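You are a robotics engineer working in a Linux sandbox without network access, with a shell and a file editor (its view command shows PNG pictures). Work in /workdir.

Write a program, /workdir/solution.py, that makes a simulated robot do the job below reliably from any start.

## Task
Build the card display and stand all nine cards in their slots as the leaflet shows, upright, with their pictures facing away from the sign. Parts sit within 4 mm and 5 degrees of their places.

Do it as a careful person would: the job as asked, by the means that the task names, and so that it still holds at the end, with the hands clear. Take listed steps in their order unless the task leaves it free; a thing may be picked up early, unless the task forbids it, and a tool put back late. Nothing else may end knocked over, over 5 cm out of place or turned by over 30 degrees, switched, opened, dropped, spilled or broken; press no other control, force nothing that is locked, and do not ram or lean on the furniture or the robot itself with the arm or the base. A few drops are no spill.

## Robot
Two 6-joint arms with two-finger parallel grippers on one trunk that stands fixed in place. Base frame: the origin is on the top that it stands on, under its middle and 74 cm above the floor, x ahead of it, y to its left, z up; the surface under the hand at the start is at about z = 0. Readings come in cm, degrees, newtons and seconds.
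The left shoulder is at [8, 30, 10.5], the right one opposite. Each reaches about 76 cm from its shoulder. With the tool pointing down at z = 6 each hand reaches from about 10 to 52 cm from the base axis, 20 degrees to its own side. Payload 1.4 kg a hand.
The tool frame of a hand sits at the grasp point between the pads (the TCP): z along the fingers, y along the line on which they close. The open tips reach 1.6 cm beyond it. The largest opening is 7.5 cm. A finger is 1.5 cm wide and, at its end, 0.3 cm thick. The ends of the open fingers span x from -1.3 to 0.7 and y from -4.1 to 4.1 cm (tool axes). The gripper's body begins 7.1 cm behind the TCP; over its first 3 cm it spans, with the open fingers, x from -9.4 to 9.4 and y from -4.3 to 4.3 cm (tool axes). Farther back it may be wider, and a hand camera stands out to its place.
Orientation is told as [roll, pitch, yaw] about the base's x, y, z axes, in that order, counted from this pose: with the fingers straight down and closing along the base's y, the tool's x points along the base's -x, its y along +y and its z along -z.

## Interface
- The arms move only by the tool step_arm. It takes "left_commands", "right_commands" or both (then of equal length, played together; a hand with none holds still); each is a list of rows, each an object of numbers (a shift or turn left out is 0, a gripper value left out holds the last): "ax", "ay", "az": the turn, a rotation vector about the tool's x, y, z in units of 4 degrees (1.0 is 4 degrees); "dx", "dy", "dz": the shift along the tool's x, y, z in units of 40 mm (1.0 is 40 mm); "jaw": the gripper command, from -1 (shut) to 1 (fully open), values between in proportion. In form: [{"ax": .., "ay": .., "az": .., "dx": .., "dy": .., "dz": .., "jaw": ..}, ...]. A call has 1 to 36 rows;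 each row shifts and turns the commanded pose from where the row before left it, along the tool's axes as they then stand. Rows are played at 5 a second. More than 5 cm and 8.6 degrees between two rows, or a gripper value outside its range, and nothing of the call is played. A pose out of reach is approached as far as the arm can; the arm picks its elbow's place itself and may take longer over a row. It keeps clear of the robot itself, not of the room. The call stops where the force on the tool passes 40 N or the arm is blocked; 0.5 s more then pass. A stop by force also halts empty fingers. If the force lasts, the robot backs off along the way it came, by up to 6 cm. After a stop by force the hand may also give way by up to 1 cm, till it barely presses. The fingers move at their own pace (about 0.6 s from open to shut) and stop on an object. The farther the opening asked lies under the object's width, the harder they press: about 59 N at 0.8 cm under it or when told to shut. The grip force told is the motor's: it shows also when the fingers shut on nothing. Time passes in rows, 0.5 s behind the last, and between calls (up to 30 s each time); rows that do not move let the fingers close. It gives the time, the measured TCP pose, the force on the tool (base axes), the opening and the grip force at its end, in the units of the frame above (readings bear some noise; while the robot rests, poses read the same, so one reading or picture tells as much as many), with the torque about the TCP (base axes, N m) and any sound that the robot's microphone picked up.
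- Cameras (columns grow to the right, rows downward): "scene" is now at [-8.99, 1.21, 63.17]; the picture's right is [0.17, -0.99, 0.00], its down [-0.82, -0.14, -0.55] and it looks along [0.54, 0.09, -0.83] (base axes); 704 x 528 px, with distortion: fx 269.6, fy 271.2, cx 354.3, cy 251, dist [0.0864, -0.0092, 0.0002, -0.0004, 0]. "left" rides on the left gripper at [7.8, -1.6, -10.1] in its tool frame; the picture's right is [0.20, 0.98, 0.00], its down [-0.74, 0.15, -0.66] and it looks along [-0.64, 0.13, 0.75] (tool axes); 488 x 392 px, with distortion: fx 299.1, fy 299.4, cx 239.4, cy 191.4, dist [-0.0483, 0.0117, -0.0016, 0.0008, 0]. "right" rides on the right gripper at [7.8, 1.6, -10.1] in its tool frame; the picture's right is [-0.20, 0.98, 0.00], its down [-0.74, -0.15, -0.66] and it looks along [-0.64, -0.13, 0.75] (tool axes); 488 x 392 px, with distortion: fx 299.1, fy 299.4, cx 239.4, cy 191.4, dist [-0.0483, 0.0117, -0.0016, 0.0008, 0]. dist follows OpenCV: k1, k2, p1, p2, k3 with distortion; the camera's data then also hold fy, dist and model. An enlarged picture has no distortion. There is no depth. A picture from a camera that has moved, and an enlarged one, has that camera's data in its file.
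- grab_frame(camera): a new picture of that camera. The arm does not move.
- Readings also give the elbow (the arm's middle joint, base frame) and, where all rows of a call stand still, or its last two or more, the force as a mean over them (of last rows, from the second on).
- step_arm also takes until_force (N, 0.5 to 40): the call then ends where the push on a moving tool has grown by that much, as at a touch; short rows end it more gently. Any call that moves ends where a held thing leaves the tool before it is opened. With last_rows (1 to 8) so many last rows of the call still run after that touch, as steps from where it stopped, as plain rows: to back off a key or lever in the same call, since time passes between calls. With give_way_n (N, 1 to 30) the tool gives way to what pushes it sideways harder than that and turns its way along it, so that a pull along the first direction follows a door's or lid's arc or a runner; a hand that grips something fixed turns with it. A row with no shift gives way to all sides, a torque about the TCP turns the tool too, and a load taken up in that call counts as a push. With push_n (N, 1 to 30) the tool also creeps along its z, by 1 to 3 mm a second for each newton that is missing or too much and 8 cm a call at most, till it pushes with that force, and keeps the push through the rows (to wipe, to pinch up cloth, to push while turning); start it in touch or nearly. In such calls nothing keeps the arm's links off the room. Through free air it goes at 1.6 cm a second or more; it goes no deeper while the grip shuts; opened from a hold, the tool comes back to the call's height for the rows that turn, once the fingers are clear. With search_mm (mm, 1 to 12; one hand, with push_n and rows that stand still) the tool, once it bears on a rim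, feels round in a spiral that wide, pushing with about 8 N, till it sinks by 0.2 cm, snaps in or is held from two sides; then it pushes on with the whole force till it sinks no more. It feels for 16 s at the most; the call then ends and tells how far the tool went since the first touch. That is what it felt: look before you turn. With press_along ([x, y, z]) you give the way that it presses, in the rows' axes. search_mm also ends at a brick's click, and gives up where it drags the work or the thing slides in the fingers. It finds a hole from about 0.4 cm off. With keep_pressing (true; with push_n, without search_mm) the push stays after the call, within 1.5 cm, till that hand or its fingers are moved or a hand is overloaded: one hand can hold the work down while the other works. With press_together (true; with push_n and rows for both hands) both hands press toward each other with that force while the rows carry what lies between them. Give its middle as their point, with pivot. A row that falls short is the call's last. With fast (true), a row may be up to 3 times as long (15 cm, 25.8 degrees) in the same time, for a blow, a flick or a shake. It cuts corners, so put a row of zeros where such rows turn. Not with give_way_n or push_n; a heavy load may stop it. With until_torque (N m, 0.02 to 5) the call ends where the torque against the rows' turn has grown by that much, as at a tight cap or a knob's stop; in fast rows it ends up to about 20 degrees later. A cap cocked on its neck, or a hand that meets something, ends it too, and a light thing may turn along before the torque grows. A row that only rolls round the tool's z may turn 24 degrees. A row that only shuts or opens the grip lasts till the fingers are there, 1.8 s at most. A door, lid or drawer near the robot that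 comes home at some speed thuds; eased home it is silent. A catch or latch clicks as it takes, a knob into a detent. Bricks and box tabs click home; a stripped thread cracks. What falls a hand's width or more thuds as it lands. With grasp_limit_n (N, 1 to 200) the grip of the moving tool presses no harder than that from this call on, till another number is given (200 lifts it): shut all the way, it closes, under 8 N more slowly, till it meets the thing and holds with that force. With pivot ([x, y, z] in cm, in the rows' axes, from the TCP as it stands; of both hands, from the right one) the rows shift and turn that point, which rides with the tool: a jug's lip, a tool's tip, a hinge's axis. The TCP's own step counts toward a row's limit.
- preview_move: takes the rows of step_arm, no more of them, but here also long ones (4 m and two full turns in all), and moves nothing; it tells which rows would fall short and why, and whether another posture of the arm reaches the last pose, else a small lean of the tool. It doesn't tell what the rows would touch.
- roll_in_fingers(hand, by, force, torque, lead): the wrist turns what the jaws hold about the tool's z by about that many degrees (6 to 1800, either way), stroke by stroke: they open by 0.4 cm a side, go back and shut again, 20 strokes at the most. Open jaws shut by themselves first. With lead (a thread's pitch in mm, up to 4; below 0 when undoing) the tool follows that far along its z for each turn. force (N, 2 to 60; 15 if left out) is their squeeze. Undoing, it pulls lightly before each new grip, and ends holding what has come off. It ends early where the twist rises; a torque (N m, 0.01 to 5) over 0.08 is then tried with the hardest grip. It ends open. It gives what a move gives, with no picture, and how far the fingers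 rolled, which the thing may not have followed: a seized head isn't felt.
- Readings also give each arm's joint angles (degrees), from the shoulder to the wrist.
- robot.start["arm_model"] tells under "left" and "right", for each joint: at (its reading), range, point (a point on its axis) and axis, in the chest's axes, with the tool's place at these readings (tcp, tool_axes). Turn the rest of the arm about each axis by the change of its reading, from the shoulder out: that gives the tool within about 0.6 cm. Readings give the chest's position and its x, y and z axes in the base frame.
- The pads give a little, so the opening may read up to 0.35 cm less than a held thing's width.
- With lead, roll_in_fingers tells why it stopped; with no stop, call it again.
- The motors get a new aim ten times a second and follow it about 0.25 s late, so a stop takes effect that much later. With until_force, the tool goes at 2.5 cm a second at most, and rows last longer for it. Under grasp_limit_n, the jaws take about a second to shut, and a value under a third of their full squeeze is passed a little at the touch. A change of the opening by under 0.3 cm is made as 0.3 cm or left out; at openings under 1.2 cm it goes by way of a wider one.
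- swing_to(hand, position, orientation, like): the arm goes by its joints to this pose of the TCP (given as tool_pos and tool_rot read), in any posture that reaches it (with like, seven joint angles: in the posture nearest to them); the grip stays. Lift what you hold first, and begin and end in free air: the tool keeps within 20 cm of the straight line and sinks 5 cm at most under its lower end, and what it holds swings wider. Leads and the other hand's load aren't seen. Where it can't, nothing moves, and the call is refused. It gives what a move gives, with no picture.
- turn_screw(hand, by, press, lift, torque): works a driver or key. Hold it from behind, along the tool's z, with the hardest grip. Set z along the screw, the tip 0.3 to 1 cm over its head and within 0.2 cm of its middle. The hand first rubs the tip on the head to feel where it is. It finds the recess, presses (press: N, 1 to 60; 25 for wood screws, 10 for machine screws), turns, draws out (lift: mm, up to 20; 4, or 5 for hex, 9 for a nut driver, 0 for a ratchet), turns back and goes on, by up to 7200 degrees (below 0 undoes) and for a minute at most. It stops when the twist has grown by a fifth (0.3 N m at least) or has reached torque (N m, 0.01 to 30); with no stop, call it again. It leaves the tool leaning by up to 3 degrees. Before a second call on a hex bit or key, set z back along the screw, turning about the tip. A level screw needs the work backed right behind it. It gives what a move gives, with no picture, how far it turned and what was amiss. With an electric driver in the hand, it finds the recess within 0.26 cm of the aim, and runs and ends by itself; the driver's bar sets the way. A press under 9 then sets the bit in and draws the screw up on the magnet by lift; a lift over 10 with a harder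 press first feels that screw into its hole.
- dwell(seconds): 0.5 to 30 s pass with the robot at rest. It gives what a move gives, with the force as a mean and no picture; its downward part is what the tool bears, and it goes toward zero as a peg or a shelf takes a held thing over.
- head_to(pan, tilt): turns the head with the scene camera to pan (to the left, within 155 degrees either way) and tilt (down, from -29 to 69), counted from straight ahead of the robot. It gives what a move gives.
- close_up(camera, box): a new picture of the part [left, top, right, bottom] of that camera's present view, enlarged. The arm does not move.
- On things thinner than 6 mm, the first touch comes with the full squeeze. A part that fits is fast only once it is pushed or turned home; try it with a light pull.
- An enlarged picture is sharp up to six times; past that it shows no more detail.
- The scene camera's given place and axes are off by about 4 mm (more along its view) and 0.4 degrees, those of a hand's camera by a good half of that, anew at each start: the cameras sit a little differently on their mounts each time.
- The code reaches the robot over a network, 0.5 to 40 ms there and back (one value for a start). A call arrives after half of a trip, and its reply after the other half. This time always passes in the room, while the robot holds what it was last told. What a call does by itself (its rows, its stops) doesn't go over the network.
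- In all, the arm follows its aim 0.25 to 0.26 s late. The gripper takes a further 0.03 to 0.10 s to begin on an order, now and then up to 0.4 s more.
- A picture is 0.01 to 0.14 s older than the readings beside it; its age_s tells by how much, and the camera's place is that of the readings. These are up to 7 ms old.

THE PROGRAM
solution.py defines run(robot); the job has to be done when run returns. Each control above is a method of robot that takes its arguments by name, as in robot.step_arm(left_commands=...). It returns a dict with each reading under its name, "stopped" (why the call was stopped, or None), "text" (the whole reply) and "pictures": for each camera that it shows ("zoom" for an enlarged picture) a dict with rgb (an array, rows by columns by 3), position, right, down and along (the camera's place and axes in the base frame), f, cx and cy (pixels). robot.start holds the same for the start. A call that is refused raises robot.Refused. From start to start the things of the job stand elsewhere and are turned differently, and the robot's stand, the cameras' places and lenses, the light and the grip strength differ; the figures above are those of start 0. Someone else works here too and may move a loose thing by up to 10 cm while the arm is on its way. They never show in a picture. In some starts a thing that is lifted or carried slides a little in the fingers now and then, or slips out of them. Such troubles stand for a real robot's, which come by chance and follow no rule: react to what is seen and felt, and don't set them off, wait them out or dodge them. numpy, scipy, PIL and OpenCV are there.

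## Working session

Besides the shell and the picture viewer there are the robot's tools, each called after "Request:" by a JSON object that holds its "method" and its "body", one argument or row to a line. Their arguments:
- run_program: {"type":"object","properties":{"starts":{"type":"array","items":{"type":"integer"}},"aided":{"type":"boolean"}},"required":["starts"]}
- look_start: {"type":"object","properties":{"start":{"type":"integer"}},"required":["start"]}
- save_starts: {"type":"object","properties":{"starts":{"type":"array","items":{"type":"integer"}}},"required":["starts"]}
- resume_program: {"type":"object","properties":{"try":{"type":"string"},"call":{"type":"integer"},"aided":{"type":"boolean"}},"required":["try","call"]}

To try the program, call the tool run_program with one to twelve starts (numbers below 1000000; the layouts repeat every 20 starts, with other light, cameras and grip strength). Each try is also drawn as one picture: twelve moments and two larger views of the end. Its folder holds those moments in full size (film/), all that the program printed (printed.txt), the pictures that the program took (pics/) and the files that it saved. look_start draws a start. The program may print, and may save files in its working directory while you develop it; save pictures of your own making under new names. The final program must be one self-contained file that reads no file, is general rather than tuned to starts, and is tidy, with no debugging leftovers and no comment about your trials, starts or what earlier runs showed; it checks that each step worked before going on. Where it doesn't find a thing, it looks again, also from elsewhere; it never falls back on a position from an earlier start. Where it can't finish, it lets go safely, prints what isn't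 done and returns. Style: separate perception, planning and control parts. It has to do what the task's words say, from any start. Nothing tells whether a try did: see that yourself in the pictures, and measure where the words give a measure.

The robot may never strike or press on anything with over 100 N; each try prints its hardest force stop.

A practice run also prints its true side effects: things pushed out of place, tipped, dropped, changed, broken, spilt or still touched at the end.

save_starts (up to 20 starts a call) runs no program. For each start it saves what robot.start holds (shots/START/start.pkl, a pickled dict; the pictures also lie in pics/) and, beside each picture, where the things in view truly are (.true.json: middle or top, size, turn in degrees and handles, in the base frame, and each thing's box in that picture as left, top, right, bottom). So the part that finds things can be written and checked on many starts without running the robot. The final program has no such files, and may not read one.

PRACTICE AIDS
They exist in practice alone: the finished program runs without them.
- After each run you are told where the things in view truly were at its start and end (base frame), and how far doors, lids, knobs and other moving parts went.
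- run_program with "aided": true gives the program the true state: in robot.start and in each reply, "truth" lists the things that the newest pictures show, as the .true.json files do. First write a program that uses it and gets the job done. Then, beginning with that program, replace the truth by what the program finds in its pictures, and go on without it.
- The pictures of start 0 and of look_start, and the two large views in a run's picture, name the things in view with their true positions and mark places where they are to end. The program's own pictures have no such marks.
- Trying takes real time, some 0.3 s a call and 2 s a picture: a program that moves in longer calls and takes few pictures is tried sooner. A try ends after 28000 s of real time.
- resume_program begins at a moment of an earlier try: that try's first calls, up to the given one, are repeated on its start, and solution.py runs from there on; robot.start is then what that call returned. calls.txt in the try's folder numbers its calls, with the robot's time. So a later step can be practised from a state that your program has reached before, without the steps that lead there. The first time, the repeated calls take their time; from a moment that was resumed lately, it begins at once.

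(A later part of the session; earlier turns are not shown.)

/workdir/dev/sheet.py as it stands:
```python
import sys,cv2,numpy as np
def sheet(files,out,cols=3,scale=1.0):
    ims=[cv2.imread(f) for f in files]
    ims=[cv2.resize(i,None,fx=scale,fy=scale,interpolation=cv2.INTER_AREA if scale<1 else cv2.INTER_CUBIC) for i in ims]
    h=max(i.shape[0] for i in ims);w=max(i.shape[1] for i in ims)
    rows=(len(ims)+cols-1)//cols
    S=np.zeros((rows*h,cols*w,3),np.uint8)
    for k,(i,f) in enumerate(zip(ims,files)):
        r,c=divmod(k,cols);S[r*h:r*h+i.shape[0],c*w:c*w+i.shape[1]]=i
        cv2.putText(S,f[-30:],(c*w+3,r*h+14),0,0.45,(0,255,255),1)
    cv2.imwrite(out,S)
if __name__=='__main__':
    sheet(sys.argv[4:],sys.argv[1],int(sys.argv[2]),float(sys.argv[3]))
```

```bash
cd /workdir && grep -v "# dbg" src/80_job.py | sed -n 1,520p
```

```text
MOST_SHIFT, MOST_TURN = 0.4, 5 * DEG      # how well a part has to sit
SIGHT_BIAS = np.array([0, -0.06, -0.1])   # seen from above and in front, a seated part looks this much off its place
AWKWARD = -3.2                            # the merit of a way below which a shelf is first raked closer
MOST_TRIES = 10


class Job:
    """The leaflet's steps."""

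    def __init__(self, bench):
        self.bench, self.world, self.driver, self.hands = bench, bench.world, bench.driver, Hands(bench)
        self.planner = TransferPlanner(bench.world, bench.random)
        self.steps = leaflet_steps()
        self.places = [place for step in self.steps for place in step]

    def get_to_know(self):
        """Find the things and learn the arms' errors. If something is moved meanwhile, nothing learnt is trusted."""
        bench = self.bench
        base, white, green, _ = bench.fixtures
        bench.survey()
        for arm, things in ((bench.right, (base, green, base, white, base, green, base, base)),
                            (bench.left, (base, base, white, base, green, white, base, base))):
            for count, thing in enumerate(things):
                bench.calibrate(arm, thing, (TALLEST, 22, 14, 8)[min(count, 3)])
                if bench.disturbed:
                    raise Trouble("things do not stay where they are")
            if arm is bench.right:
                bench.measure_leaflet()
            bench.park(arm)
        bench.name_cards()

    def set_base(self):
        """Slide the base to where the right arm reaches all of its places."""
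        bench = self.bench
        for _ in range(10):
            way, gain = base_way(self.world, bench.base, bench.right, bench.random)
            if gain < 1.2:
                return
            self.hands.slide_base(*wall_stroke(self.world, bench.base, way))
            for thing in bench.fixtures[:3]:
                if self.world.doubt_of(np.eye(len(self.world.covariance))[thing.unknowns][3:]) > 0.2:
                    bench.confirm(thing)

    def spare_parts(self, place):
        """The parts that may go in a place: the one that has been handled, or else the nearest."""
        used = [other.part for other in self.places]
        parts = [thing for thing in self.world.frames if thing.name == place.kind and thing not in used]
        parts.sort(key=lambda part: np.linalg.norm(part.pose()[:3, 3] - self.bench.right.chain.foot))
        held = [part for part in parts if part.parent in self.world.tools()]
        return held or [part for part in parts if part.homes][:1] or parts[:1 if place.kind == "shelf" else 2]

    def plan(self, place):
        """The merit of the best way to fill a place, the legs of that way, and the part to use."""
        goal = aim_for(place, self.bench.base)
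        options = [(*self.planner.plan(part, goal, place.depth), part) for part in self.spare_parts(place)]
        return max(options, key=lambda option: option[0])

    def make_room(self, shelf):
        """Rake a shelf closer to the right arm, or else push the leaflet aside. Tells whether either was done."""
        bench, arm = self.bench, self.bench.right
        way, lies = rake_stroke(self.world, arm, shelf, bench.random, 0.15 if bench.leaflet.homes else 0.22)
        if way is not None:
            self.hands.rake(arm, shelf, way, lies)
        elif not bench.leaflet.homes:
            way, pushed = leaflet_stroke(self.world, arm, bench.leaflet, bench.random)
            if way is not None:
                self.hands.push_leaflet(arm, way, pushed)
        return way is not None

    def fill(self, place):
        """Bring a part to a place that is still open."""
        if place.part:
            return
        self.bench.check_loose_parts()
        merit, legs, part = self.plan(place)
        for _ in range(4):
            if place.kind != "shelf" or merit > AWKWARD or part.parent or not self.make_room(part):
                break
            merit, legs, part = self.plan(place)
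        if not legs:
            if part.parent not in self.world.tools():
                self.bench.confirm(part)
            raise Trouble(f"there is no way to bring the {place.name}")
        leg = legs[0]
        try:
            if not leg.arm.held():
                self.hands.take(part, leg)
            for giver, leg in zip(legs, legs[1:]):
                self.hands.hand_over(giver.arm, leg)
            self.hands.put_in(leg.arm, place)
        except Trouble as trouble:
            self.planner.failures.append((part, leg, 0.4 if isinstance(trouble, Astray) else 1.0))
            raise

    def offset(self, place):
        """How a part's middle stands to where it belongs. No part can sit too low."""
        middle = pose(place.part.shape.middle)
        off = shifted(inverse(self.bench.base.pose() @ place.local @ middle) @ place.part.pose() @ middle, -SIGHT_BIAS)
        off[2, 3] = max(off[2, 3], 0.0)
        return off

    def fault(self, place):
        """How far a part is from its place, as a share of what the task allows."""
        off = self.offset(place)
        return max(np.linalg.norm(off[:3, 3]) / MOST_SHIFT, np.arccos(min(off[2, 2], 1)) / MOST_TURN)

    def only_leans(self, place):
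        """Whether a card is well down in its slot, and would be right if it stood upright."""
        off = self.offset(place)
        return (place.part in self.bench.cards and np.hypot(off[0, 3], off[2, 3]) < 0.7 * MOST_SHIFT
                and abs(off[0, 2]) < 0.6 * MOST_TURN and abs(off[1, 3]) < 0.9)

    def mend(self, place):
        """Push a card upright, or seat a part anew. If that does not work, the place is open again."""
        part, seat, leg = place.part, aim_for(place, self.bench.base), None
        place.mends += 1
        try:
            if self.only_leans(place):
                leg = self.planner.best_leg(part, push_stroke(part, seat), place.depth, pushing)
                if leg:
                    self.hands.straighten(part, leg, place)
                    return
            if self.fault(place) > 3:
                place.part = None
                return
            off = inverse(seat) @ part.pose()
            for share in (0.55, 0.2):
                where = seat @ pose(off[:3, 3], turn_of(off) * (share, 1, 1))
                leg = self.planner.best_leg(part, [where], place.depth)
                if leg:
                    self.hands.reseat(part, leg, place, where)
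                    return
        except Trouble as trouble:
            self.planner.failures.append((part, leg, 1.0))
            self.persist(self.recover, trouble)

    def complete(self, step, may_lean=False):
        """Fill a step's places until a fresh look shows that its parts sit well. Tells whether any had to be mended."""
        for attempt in range(6):
            for place in sorted(step, key=lambda place: -place.local[0, 3]):
                self.persist(self.fill, place)
            self.persist(self.bench.examine, [place.part for place in step])
            faulty = [place for place in step if self.fault(place) > min(0.74 + 0.04 * place.mends, 0.9)
                      and not (may_lean and self.only_leans(place))]
            if not faulty or attempt == 5:
                return attempt > 0
            for place in faulty:
                self.mend(place)

    def recover(self, trouble):
        arms = self.world.arms.values()
        astray = isinstance(trouble, Astray) and trouble.thing.parent not in self.world.tools()
        for arm in arms:
            self.driver.anchor(arm)
        for arm in arms:
            if arm.held():
                self.hands.check_grip(arm)
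        if astray:
            self.bench.confirm(trouble.thing)

    def persist(self, action, *arguments):
        """Do a step, and deal with what goes wrong, until it has worked."""
        troubles = []
        while len(troubles) < MOST_TRIES:
            try:
                if troubles:
                    self.recover(troubles[-1])
                return action(*arguments)
            except Trouble as trouble:
                troubles.append(trouble)
        self.recover(troubles[-1])
        raise troubles[-1]

    def prepare(self):
        """Find the things, and bring the base within reach."""
        self.persist(self.get_to_know)
        self.persist(self.set_base)
        for part in self.bench.shelves + [self.bench.sign]:
            self.world.detach(part)

    def build(self):
        """Take the leaflet's steps in their order."""
        for step in self.steps:
            self.complete(step, may_lean=True)

    def review(self):
        """Work on the display may shake what stands in it, so go over the cards and the sign until all sit well."""
        *_, header, front, middle, back = self.steps
        for _ in range(4):
            if not any([self.complete(step) for step in (front, middle, back, header)]):
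                return

    def clear_away(self, arm):
        if arm.held():
            self.hands.put_down(arm)
        self.bench.park(arm)

    def finish(self):
        """Lay down whatever is still held, and take the hands clear."""
        for arm in self.world.arms.values():
            try:
                self.persist(self.clear_away, arm)
            except Trouble as trouble:
                print(f"The {arm.hand} arm stays where it is: {trouble}.")

    def undone(self):
        return [place.name for place in self.places if not place.part or self.fault(place) > 1]


def run(robot):
    job = Job(Bench(robot))
    try:
        job.prepare()
        job.build()
        job.review()
    except (Trouble, ValueError, np.linalg.LinAlgError) as trouble:
        print(f"Giving up: {trouble}.")
    job.finish()
    undone = job.undone()
    print(f"Not done: {', '.join(undone)}." if undone else "The display is built and all nine cards stand in it.")
```

Request:
{"method": "run_program", "body": {
  "starts": [211,212,213,214,215,216,217,218]
}}

```text
start 211: the program ran to its end; ended at 1957 s after 982 calls; force stops 0; side effects: none; picture: runs/075_start211/film.png
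truly, at the start (base frame, cm): display base middle [42.0, -9.8, 2.5], turned 132.0 degrees; stepped side middle [22.6, 22.3, 6.2], turned 135.0 degrees; sign post middle [10.3, 9.4, 10.5], turned 135.0 degrees; stepped side middle [19.7, 25.1, 6.2], turned 135.0 degrees; sign post middle [10.5, 15.6, 10.5], turned 135.0 degrees; display sign middle [60.1, -22.4, 2.8], turned -132.0 degrees; card shelf middle [74.4, -35.2, 1.3], turned -132.0 degrees; red tree card middle [24.7, 15.1, 5.0], turned 135.0 degrees; blue star card middle [29.1, 7.0, 5.0], turned 135.0 degrees; yellow bauble card middle [17.1, 7.5, 5.0], turned 135.0 degrees; card shelf middle [69.5, -30.8, 1.3], turned -132.0 degrees; green heart card middle [36.7, 14.6, 5.0], turned 135.0 degrees; pink snowman card middle [28.6, 18.9, 5.0], turned 135.0 degrees; purple wreath card middle [32.9, 10.8, 5.0], turned 135.0 degrees; card shelf middle [64.6, -26.4, 1.3], turned -132.0 degrees; orange gift card middle [25.2, 3.2, 5.0], turned 135.0 degrees
truly, at the end (base frame, cm): display base middle [40.1, -15.8, 2.5], turned 53.0 degrees; stepped side middle [48.7, -7.2, 6.3], turned 53.0 degrees; sign post middle [39.1, -4.4, 12.2], turned 37.0 degrees; stepped side middle [34.4, -26.5, 6.3], turned 53.0 degrees; sign post middle [29.0, -18.1, 12.2], turned 82.0 degrees; display sign middle [34.0, -11.2, 21.9], turned 53.0 degrees; card shelf middle [37.9, -14.1, 10.8], turned -126.0 degrees; red tree card middle [40.9, -25.3, 8.7], turned 54.0 degrees; blue star card middle [45.1, -19.6, 8.7], turned 53.0 degrees; yellow bauble card middle [49.5, -13.6, 8.7], turned 54.0 degrees; card shelf middle [41.5, -16.8, 7.8], turned -126.0 degrees; green heart card middle [37.3, -22.7, 11.7], turned 54.0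 degrees; pink snowman card middle [41.6, -16.8, 11.7], turned 54.0 degrees; purple wreath card middle [45.9, -11.0, 11.7], turned 54.0 degrees; card shelf middle [45.1, -19.5, 4.8], turned -126.0 degrees; orange gift card middle [33.7, -19.9, 14.7], turned 54.0 degrees
The display is built and all nine cards stand in it.

start 212: the program ran to its end; ended at 2025 s after 1043 calls; force stops 0; side effects: none; picture: runs/075_start212/film.png
truly, at the start (base frame, cm): display base middle [46.7, -8.4, 2.5], turned 138.0 degrees; stepped side middle [23.1, 22.0, 6.2], turned 137.0 degrees; sign post middle [11.2, 8.7, 10.5], turned 137.0 degrees; stepped side middle [20.1, 24.8, 6.2], turned 137.0 degrees; sign post middle [11.3, 15.0, 10.5], turned 137.0 degrees; display sign middle [62.1, -22.9, 2.8], turned -136.0 degrees; card shelf middle [75.5, -36.7, 1.3], turned -136.0 degrees; red tree card middle [25.5, 15.0, 5.0], turned 137.0 degrees; blue star card middle [30.1, 7.0, 5.0], turned 137.0 degrees; yellow bauble card middle [18.1, 7.1, 5.0], turned 137.0 degrees; card shelf middle [70.9, -32.0, 1.3], turned -136.0 degrees; green heart card middle [37.5, 14.9, 5.0], turned 137.0 degrees; pink snowman card middle [29.2, 18.9, 5.0], turned 137.0 degrees; purple wreath card middle [33.8, 10.9, 5.0], turned 137.0 degrees; card shelf middle [66.3, -27.2, 1.3], turned -136.0 degrees; orange gift card middle [26.4, 3.0, 5.0], turned 137.0 degrees
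truly, at the end (base frame, cm): display base middle [39.9, -13.8, 2.5], turned 54.0 degrees; stepped side middle [48.3, -5.0, 6.3], turned 54.0 degrees; sign post middle [38.7, -2.5, 12.2], turned 38.0 degrees; stepped side middle [34.3, -24.6, 6.3], turned 54.0 degrees; sign post middle [28.8, -16.3, 12.2], turned 25.0 degrees; display sign middle [33.7, -9.3, 21.9], turned 54.0 degrees; card shelf middle [37.7, -12.1, 10.8], turned -125.0 degrees; red tree card middle [40.8, -23.5, 8.7], turned 55.0 degrees; blue star card middle [45.0, -17.3, 8.7], turned 55.0 degrees; yellow bauble card middle [49.3, -11.3, 8.7], turned 55.0 degrees; card shelf middle [41.3, -14.7, 7.8], turned -125.0 degrees; green heart card middle [37.1, -20.6, 11.7], turned 55.0 degrees; pink snowman card middle [41.4, -14.6, 11.7], turned 55.0 degrees; purple wreath card middle [45.5, -8.7, 11.7], turned 55.0 degrees; card shelf middle [45.0, -17.3, 4.8], turned -125.0 degrees; orange gift card middle [33.3, -17.9, 14.7], turned 55.0 degrees
The display is built and all nine cards stand in it.

start 213: the program ran to its end; ended at 2186 s after 1131 calls; force stops 0; side effects: none; picture: runs/075_start213/film.png
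truly, at the start (base frame, cm): display base middle [46.1, -8.3, 2.5], turned -155.0 degrees; stepped side middle [24.2, 21.9, 6.2], turned 134.0 degrees; sign post middle [11.7, 9.2, 10.5], turned 134.0 degrees; stepped side middle [21.4, 24.7, 6.2], turned 134.0 degrees; sign post middle [12.1, 15.4, 10.5], turned 134.0 degrees; display sign middle [62.2, -22.3, 2.8], turned -140.0 degrees; card shelf middle [74.7, -36.9, 1.3], turned -140.0 degrees; red tree card middle [26.3, 14.7, 5.0], turned 134.0 degrees; blue star card middle [30.5, 6.5, 5.0], turned 134.0 degrees; yellow bauble card middle [18.5, 7.2, 5.0], turned 134.0 degrees; card shelf middle [70.4, -31.9, 1.3], turned -140.0 degrees; green heart card middle [38.2, 14.0, 5.0], turned 134.0 degrees; pink snowman card middle [30.2, 18.4, 5.0], turned 134.0 degrees; purple wreath card middle [34.3, 10.2, 5.0], turned 134.0 degrees; card shelf middle [66.1, -26.9, 1.3], turned -140.0 degrees; orange gift card middle [26.6, 2.7, 5.0], turned 134.0 degrees
truly, at the end (base frame, cm): display base middle [40.7, -14.1, 2.5], turned 56.0 degrees; stepped side middle [48.9, -5.1, 6.3], turned 56.0 degrees; sign post middle [39.2, -2.8, 12.2], turned 40.0 degrees; stepped side middle [35.5, -25.0, 6.3], turned 56.0 degrees; sign post middle [29.7, -16.9, 12.2], turned 26.0 degrees; display sign middle [34.4, -9.9, 21.9], turned 56.0 degrees; card shelf middle [38.5, -12.5, 10.8], turned -124.0 degrees; red tree card middle [41.9, -23.6, 8.7], turned 56.0 degrees; blue star card middle [46.0, -17.5, 8.7], turned 56.0 degrees; yellow bauble card middle [49.9, -11.3, 8.7], turned 56.0 degrees; card shelf middle [42.2, -15.1, 7.8], turned -124.0 degrees; green heart card middle [38.2, -21.0, 11.7], turned 56.0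 degrees; pink snowman card middle [42.3, -15.0, 11.7], turned 56.0 degrees; purple wreath card middle [46.3, -9.0, 11.7], turned 56.0 degrees; card shelf middle [45.9, -17.5, 4.8], turned -124.0 degrees; orange gift card middle [34.3, -18.5, 14.7], turned 56.0 degrees
The display is built and all nine cards stand in it.

start 214: the program ran to its end; ended at 2176 s after 1097 calls; force stops 0; side effects: none; picture: runs/075_start214/film.png
truly, at the start (base frame, cm): display base middle [44.6, -7.1, 2.5], turned 138.0 degrees; stepped side middle [22.6, 22.3, 6.2], turned 135.0 degrees; sign post middle [10.3, 9.4, 10.5], turned 135.0 degrees; stepped side middle [19.7, 25.1, 6.2], turned 135.0 degrees; sign post middle [10.5, 15.6, 10.5], turned 135.0 degrees; display sign middle [60.8, -21.4, 2.8], turned -135.0 degrees; card shelf middle [74.5, -35.0, 1.3], turned -135.0 degrees; red tree card middle [24.7, 15.1, 5.0], turned 135.0 degrees; blue star card middle [29.1, 7.0, 5.0], turned 135.0 degrees; yellow bauble card middle [17.1, 7.5, 5.0], turned 135.0 degrees; card shelf middle [69.8, -30.3, 1.3], turned -135.0 degrees; green heart card middle [36.7, 14.6, 5.0], turned 135.0 degrees; pink snowman card middle [28.6, 18.9, 5.0], turned 135.0 degrees; purple wreath card middle [32.9, 10.8, 5.0], turned 135.0 degrees; card shelf middle [65.1, -25.7, 1.3], turned -135.0 degrees; orange gift card middle [25.2, 3.2, 5.0], turned 135.0 degrees
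truly, at the end (base frame, cm): display base middle [40.9, -15.8, 2.5], turned 53.0 degrees; stepped side middle [35.0, -26.4, 6.3], turned 53.0 degrees; sign post middle [40.0, -4.5, 12.2], turned 82.0 degrees; stepped side middle [49.6, -7.3, 6.3], turned 53.0 degrees; sign post middle [29.7, -18.0, 12.2], turned -24.0 degrees; display sign middle [34.8, -11.2, 21.9], turned 53.0 degrees; card shelf middle [38.7, -14.1, 10.8], turned -127.0 degrees; red tree card middle [41.5, -25.4, 8.7], turned 53.0 degrees; blue star card middle [45.9, -19.6, 8.7], turned 53.0 degrees; yellow bauble card middle [50.2, -13.9, 8.7], turned 52.0 degrees; card shelf middle [42.4, -16.9, 7.8], turned -127.0 degrees; green heart card middle [37.9, -22.8, 11.7], turned 53.0 degrees; pink snowman card middle [42.4, -16.8, 11.7], turned 53.0 degrees; purple wreath card middle [46.7, -11.1, 11.7], turned 53.0 degrees; card shelf middle [45.9, -19.6, 4.8], turned -127.0 degrees; orange gift card middle [34.4, -19.9, 14.7], turned 53.0 degrees
The display is built and all nine cards stand in it.

start 215: the program ran to its end; ended at 1949 s after 1000 calls; force stops 0; side effects: none; picture: runs/075_start215/film.png
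truly, at the start (base frame, cm): display base middle [43.2, -10.4, 2.5], turned 127.0 degrees; stepped side middle [22.6, 22.3, 6.2], turned 135.0 degrees; sign post middle [10.3, 9.4, 10.5], turned 135.0 degrees; stepped side middle [19.7, 25.1, 6.2], turned 135.0 degrees; sign post middle [10.5, 15.6, 10.5], turned 135.0 degrees; display sign middle [61.4, -24.2, 2.8], turned -137.0 degrees; card shelf middle [74.5, -38.2, 1.3], turned -137.0 degrees; red tree card middle [24.7, 15.1, 5.0], turned 135.0 degrees; blue star card middle [29.1, 7.0, 5.0], turned 135.0 degrees; yellow bauble card middle [17.1, 7.5, 5.0], turned 135.0 degrees; card shelf middle [70.0, -33.4, 1.3], turned -137.0 degrees; green heart card middle [36.7, 14.6, 5.0], turned 135.0 degrees; pink snowman card middle [28.6, 18.9, 5.0], turned 135.0 degrees; purple wreath card middle [32.9, 10.8, 5.0], turned 135.0 degrees; card shelf middle [65.5, -28.6, 1.3], turned -137.0 degrees; orange gift card middle [25.2, 3.2, 5.0], turned 135.0 degrees
truly, at the end (base frame, cm): display base middle [40.6, -16.1, 2.5], turned 53.0 degrees; stepped side middle [49.1, -7.5, 6.3], turned 53.0 degrees; sign post middle [39.6, -4.8, 12.2], turned 52.0 degrees; stepped side middle [34.8, -26.7, 6.3], turned 53.0 degrees; sign post middle [29.4, -18.4, 12.2], turned 86.0 degrees; display sign middle [34.5, -11.6, 21.9], turned 53.0 degrees; card shelf middle [38.4, -14.5, 10.8], turned -127.0 degrees; red tree card middle [41.3, -25.7, 8.7], turned 53.0 degrees; blue star card middle [45.7, -19.8, 8.7], turned 53.0 degrees; yellow bauble card middle [50.0, -14.0, 8.7], turned 54.0 degrees; card shelf middle [42.0, -17.1, 7.8], turned -127.0 degrees; green heart card middle [37.7, -22.8, 11.7], turned 54.0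 degrees; pink snowman card middle [42.1, -17.0, 11.7], turned 53.0 degrees; purple wreath card middle [46.3, -11.1, 11.7], turned 53.0 degrees; card shelf middle [45.6, -19.8, 4.8], turned -127.0 degrees; orange gift card middle [34.0, -20.1, 14.7], turned 53.0 degrees
The display is built and all nine cards stand in it.

start 216: the program ran to its end; ended at 1980 s after 999 calls; force stops 0; side effects: none; picture: runs/075_start216/film.png
truly, at the start (base frame, cm): display base middle [41.9, -10.9, 2.5], turned 132.0 degrees; stepped side middle [22.6, 22.3, 6.2], turned 135.0 degrees; sign post middle [10.3, 9.4, 10.5], turned 135.0 degrees; stepped side middle [19.7, 25.1, 6.2], turned 135.0 degrees; sign post middle [10.5, 15.6, 10.5], turned 135.0 degrees; display sign middle [59.7, -22.9, 2.8], turned -133.0 degrees; card shelf middle [73.7, -36.0, 1.3], turned -133.0 degrees; red tree card middle [24.7, 15.1, 5.0], turned 135.0 degrees; blue star card middle [29.1, 7.0, 5.0], turned 135.0 degrees; yellow bauble card middle [17.1, 7.5, 5.0], turned 135.0 degrees; card shelf middle [68.8, -31.5, 1.3], turned -133.0 degrees; green heart card middle [36.7, 14.6, 5.0], turned 135.0 degrees; pink snowman card middle [28.6, 18.9, 5.0], turned 135.0 degrees; purple wreath card middle [32.9, 10.8, 5.0], turned 135.0 degrees; card shelf middle [64.0, -27.0, 1.3], turned -133.0 degrees; orange gift card middle [25.2, 3.2, 5.0], turned 135.0 degrees
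truly, at the end (base frame, cm): display base middle [40.0, -12.7, 2.5], turned 59.0 degrees; stepped side middle [47.6, -3.3, 6.3], turned 59.0 degrees; sign post middle [37.8, -1.5, 12.2], turned 43.0 degrees; stepped side middle [35.3, -23.9, 6.3], turned 59.0 degrees; sign post middle [29.1, -16.1, 12.2], turned -5.0 degrees; display sign middle [33.4, -8.8, 21.9], turned 59.0 degrees; card shelf middle [37.6, -11.2, 10.8], turned -121.0 degrees; red tree card middle [41.6, -22.0, 8.7], turned 60.0 degrees; blue star card middle [45.4, -15.7, 8.7], turned 59.0 degrees; yellow bauble card middle [49.1, -9.6, 8.7], turned 59.0 degrees; card shelf middle [41.5, -13.6, 7.8], turned -121.0 degrees; green heart card middle [37.8, -19.8, 11.7], turned 59.0 degrees; pink snowman card middle [41.5, -13.6, 11.7], turned 60.0 degrees; purple wreath card middle [45.2, -7.3, 11.7], turned 59.0 degrees; card shelf middle [45.3, -15.8, 4.8], turned -121.0 degrees; orange gift card middle [33.9, -17.4, 14.7], turned 59.0 degrees
The display is built and all nine cards stand in it.

start 217: the program ran to its end; ended at 2307 s after 1246 calls; force stops 0; side effects: none; picture: runs/075_start217/film.png
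truly, at the start (base frame, cm): display base middle [43.8, -11.6, 2.5], turned 134.0 degrees; stepped side middle [24.0, 21.7, 6.2], turned 132.0 degrees; sign post middle [11.1, 9.4, 10.5], turned 132.0 degrees; stepped side middle [21.3, 24.7, 6.2], turned 132.0 degrees; sign post middle [11.7, 15.6, 10.5], turned 132.0 degrees; display sign middle [59.5, -23.4, 2.8], turned -135.0 degrees; card shelf middle [73.1, -36.9, 1.3], turned -135.0 degrees; red tree card middle [25.8, 14.5, 5.0], turned 132.0 degrees; blue star card middle [29.8, 6.1, 5.0], turned 132.0 degrees; yellow bauble card middle [17.8, 7.2, 5.0], turned 132.0 degrees; card shelf middle [68.4, -32.3, 1.3], turned -135.0 degrees; green heart card middle [37.8, 13.4, 5.0], turned 132.0 degrees; pink snowman card middle [29.8, 18.1, 5.0], turned 132.0 degrees; purple wreath card middle [33.8, 9.8, 5.0], turned 132.0 degrees; card shelf middle [63.7, -27.6, 1.3], turned -135.0 degrees; orange gift card middle [25.8, 2.5, 5.0], turned 132.0 degrees
truly, at the end (base frame, cm): display base middle [40.9, -15.0, 2.5], turned 54.0 degrees; stepped side middle [35.2, -25.7, 6.3], turned 54.0 degrees; sign post middle [39.8, -3.7, 12.2], turned 39.0 degrees; stepped side middle [49.4, -6.4, 6.3], turned 54.0 degrees; sign post middle [29.8, -17.3, 12.2], turned 23.0 degrees; display sign middle [34.8, -10.5, 21.9], turned 54.0 degrees; card shelf middle [38.7, -13.4, 10.8], turned -126.0 degrees; red tree card middle [41.8, -24.5, 8.7], turned 53.0 degrees; blue star card middle [46.0, -18.6, 8.7], turned 54.0 degrees; yellow bauble card middle [50.3, -12.9, 8.7], turned 54.0 degrees; card shelf middle [42.4, -16.0, 7.8], turned -126.0 degrees; green heart card middle [38.1, -21.9, 11.7], turned 54.0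 degrees; pink snowman card middle [42.5, -16.0, 11.7], turned 54.0 degrees; purple wreath card middle [46.8, -10.2, 11.7], turned 54.0 degrees; card shelf middle [46.0, -18.7, 4.8], turned -126.0 degrees; orange gift card middle [34.3, -19.3, 14.7], turned 54.0 degrees
The display is built and all nine cards stand in it.

start 218: the program ran to its end; ended at 1968 s after 1034 calls; force stops 0; side effects: none; picture: runs/075_start218/film.png
truly, at the start (base frame, cm): display base middle [43.1, -11.7, 2.5], turned 133.0 degrees; stepped side middle [22.6, 22.3, 6.2], turned 135.0 degrees; sign post middle [10.3, 9.4, 10.5], turned 135.0 degrees; stepped side middle [19.7, 25.1, 6.2], turned 135.0 degrees; sign post middle [10.5, 15.6, 10.5], turned 135.0 degrees; display sign middle [60.9, -24.8, 2.8], turned -134.0 degrees; card shelf middle [74.6, -38.3, 1.3], turned -134.0 degrees; red tree card middle [24.7, 15.1, 5.0], turned 135.0 degrees; blue star card middle [29.1, 7.0, 5.0], turned 135.0 degrees; yellow bauble card middle [17.1, 7.5, 5.0], turned 135.0 degrees; card shelf middle [69.9, -33.7, 1.3], turned -134.0 degrees; green heart card middle [36.7, 14.6, 5.0], turned 135.0 degrees; pink snowman card middle [28.6, 18.9, 5.0], turned 135.0 degrees; purple wreath card middle [32.9, 10.8, 5.0], turned 135.0 degrees; card shelf middle [65.2, -29.1, 1.3], turned -134.0 degrees; orange gift card middle [25.2, 3.2, 5.0], turned 135.0 degrees
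truly, at the end (base frame, cm): display base middle [41.0, -16.2, 2.5], turned 52.0 degrees; stepped side middle [49.6, -7.6, 6.3], turned 53.0 degrees; sign post middle [40.1, -4.8, 12.2], turned 37.0 degrees; stepped side middle [35.0, -26.7, 6.3], turned 52.0 degrees; sign post middle [29.8, -18.3, 12.2], turned 83.0 degrees; display sign middle [34.9, -11.5, 21.9], turned 52.0 degrees; card shelf middle [38.8, -14.4, 10.8], turned -127.0 degrees; red tree card middle [41.5, -25.7, 8.7], turned 52.0 degrees; blue star card middle [46.0, -19.8, 8.7], turned 53.0 degrees; yellow bauble card middle [50.4, -14.0, 8.7], turned 53.0 degrees; card shelf middle [42.2, -17.2, 7.8], turned -127.0 degrees; green heart card middle [37.8, -23.1, 11.7], turned 53.0 degrees; pink snowman card middle [42.2, -17.3, 11.7], turned 53.0 degrees; purple wreath card middle [46.6, -11.4, 11.7], turned 53.0 degrees; card shelf middle [45.9, -19.9, 4.8], turned -127.0 degrees; orange gift card middle [34.4, -20.2, 14.7], turned 54.0 degrees
The display is built and all nine cards stand in it.
```

```bash
cd /workdir && python3 - <<'E'
s=open('dev/t130.py').read()
new='''D={
211:([40.1,-15.8,53.5],[(48.7,-7.2),(34.4,-26.5)],[(39.1,-4.4),(29.0,-18.1)],(34.0,-11.2),[(45.1,-19.5),(41.5,-16.8),(37.9,-14.1)],[(40.9,-25.3),(45.1,-19.6),(49.5,-13.6),(37.3,-22.7),(41.6,-16.8),(45.9,-11.0),(33.7,-19.9)]),
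212:([39.9,-13.8,54.4],[(48.3,-5.0),(34.3,-24.6)],[(38.7,-2.5),(28.8,-16.3)],(33.7,-9.3),[(45.0,-17.3),(41.3,-14.7),(37.7,-12.1)],[(40.8,-23.5),(45.0,-17.3),(49.3,-11.3),(37.1,-20.6),(41.4,-14.6),(45.5,-8.7),(33.3,-17.9)]),
213:([40.7,-14.1,56],[(48.9,-5.1),(35.5,-25.0)],[(39.2,-2.8),(29.7,-16.9)],(34.4,-9.9),[(45.9,-17.5),(42.2,-15.1),(38.5,-12.5)],[(41.9,-23.6),(46.0,-17.5),(49.9,-11.3),(38.2,-21.0),(42.3,-15.0),(46.3,-9.0),(34.3,-18.5)]),
214:([40.9,-15.8,53],[(49.6,-7.3),(35.0,-26.4)],[(40.0,-4.5),(29.7,-18.0)],(34.8,-11.2),[(45.9,-19.6),(42.4,-16.9),(38.7,-14.1)],[(41.5,-25.4),(45.9,-19.6),(50.2,-13.9),(37.9,-22.8),(42.4,-16.8),(46.7,-11.1),(34.4,-19.9)]),
215:([40.6,-16.1,53],[(49.1,-7.5),(34.8,-26.7)],[(39.6,-4.8),(29.4,-18.4)],(34.5,-11.6),[(45.6,-19.8),(42.0,-17.1),(38.4,-14.5)],[(41.3,-25.7),(45.7,-19.8),(50.0,-14.0),(37.7,-22.8),(42.1,-17.0),(46.3,-11.1),(34.0,-20.1)]),
216:([40.0,-12.7,59],[(47.6,-3.3),(35.3,-23.9)],[(37.8,-1.5),(29.1,-16.1)],(33.4,-8.8),[(45.3,-15.8),(41.5,-13.6),(37.6,-11.2)],[(41.6,-22.0),(45.4,-15.7),(49.1,-9.6),(37.8,-19.8),(41.5,-13.6),(45.2,-7.3),(33.9,-17.4)]),
217:([40.9,-15.0,54],[(49.4,-6.4),(35.2,-25.7)],[(39.8,-3.7),(29.8,-17.3)],(34.8,-10.5),[(46.0,-18.7),(42.4,-16.0),(38.7,-13.4)],[(41.8,-24.5),(46.0,-18.6),(50.3,-12.9),(38.1,-21.9),(42.5,-16.0),(46.8,-10.2),(34.3,-19.3)]),
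218:([41.0,-16.2,52.4],[(49.6,-7.6),(35.0,-26.7)],[(40.1,-4.8),(29.8,-18.3)],(34.9,-11.5),[(45.9,-19.9),(42.2,-17.2),(38.8,-14.4)],[(41.5,-25.7),(46.0,-19.8),(50.4,-14.0),(37.8,-23.1),(42.2,-17.3),(46.6,-11.4),(34.4,-20.2)]),
}
'''
a=s.index('D={');b=s.index('nom=')
exec(s[:a]+new+s[b:])
E
cmp solution.py runs/075_start218/solution.py && cmp solution.py runs/074_start199/solution.py && echo same
grep -lE "left the|slipped|thud" runs/07[45]_start*/calls.txt | head; head -c 600 runs/075_start217/calls.txt
f=""; for s in 211 212 213 214 215 216 217 218; do for p in $(ls runs/075_start$s/pics | grep -E "(right|left).png" | sort -n | tail -1); do f="$f runs/075_start$s/pics/$p"; done; done; python3 dev/sheet.py view/a.png 4 0.8 $f
```

```text
211 max 0.21 orange [ 0.2  -0.07]
212 max 0.24 orange [0.12 0.2 ]
213 max 0.23 yel [0.17 0.16]
214 max 0.20 yel [-0.19 -0.06]
215 max 0.22 purp [0.12 0.18]
216 max 0.21 blue [0.21 0.05]
217 max 0.24 purp [ 0.05 -0.23]
218 max 0.23 purp [-0.08  0.21]
same
1 4.3 s step_arm
2 5.0 s swing_to
3 9.2 s step_arm
4 10.0 s swing_to
5 15.0 s step_arm
6 15.1 s grab_frame
7 21.4 s step_arm
8 21.4 s grab_frame
9 25.4 s step_arm
10 25.5 s grab_frame
11 31.5 s step_arm
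12 31.6 s grab_frame
13 36.3 s step_arm
14 36.3 s grab_frame
15 41.8 s step_arm
16 41.8 s grab_frame
17 47.0 s step_arm
18 47.0 s grab_frame
19 51.3 s step_arm
20 51.4 s grab_frame
21 56.3 s step_arm
22 56.3 s grab_frame
23 64.8 s step_arm
24 65.8 s step_arm
25 65.8 s grab_frame
26 70.0 s step_arm
27 70.0 s grab_frame
28 78.5 s step_arm
29 79.6 s step_arm
30 79.7 s grab_frame
31 88.2 s step_arm
```

View /workdir/view/a.png

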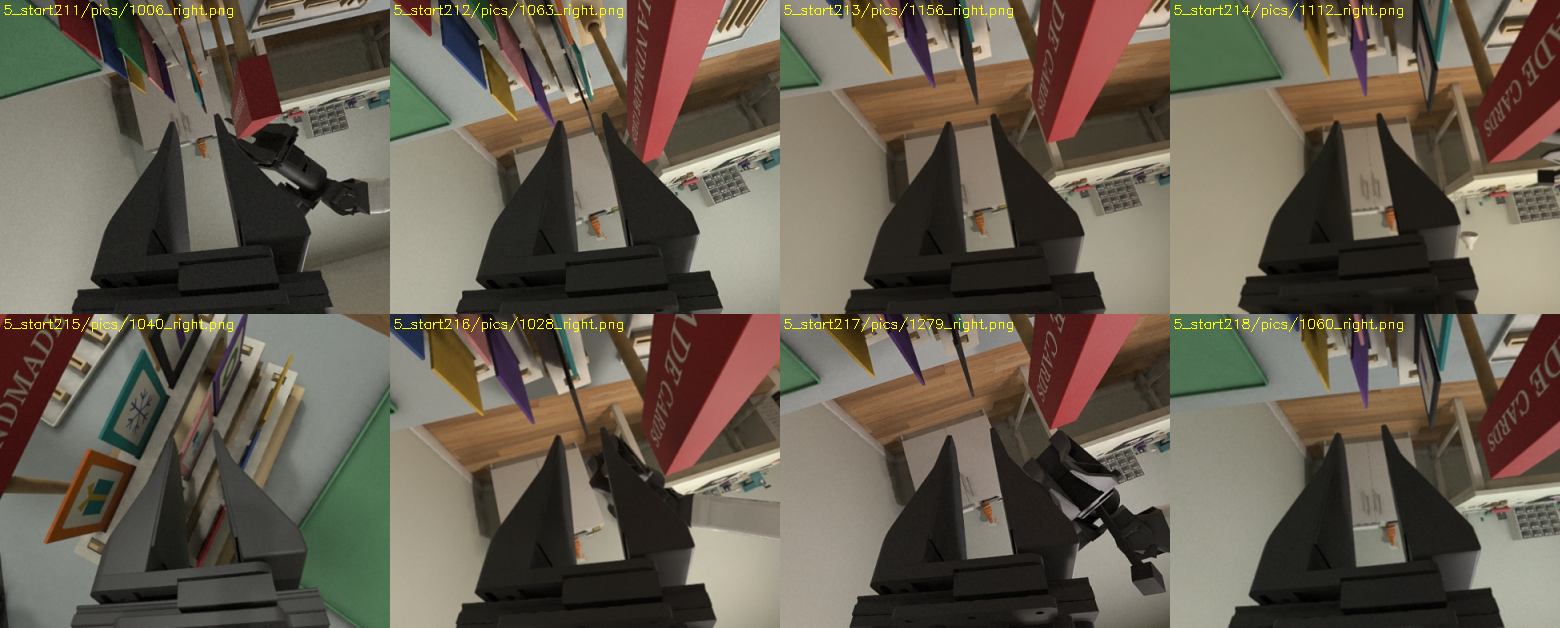

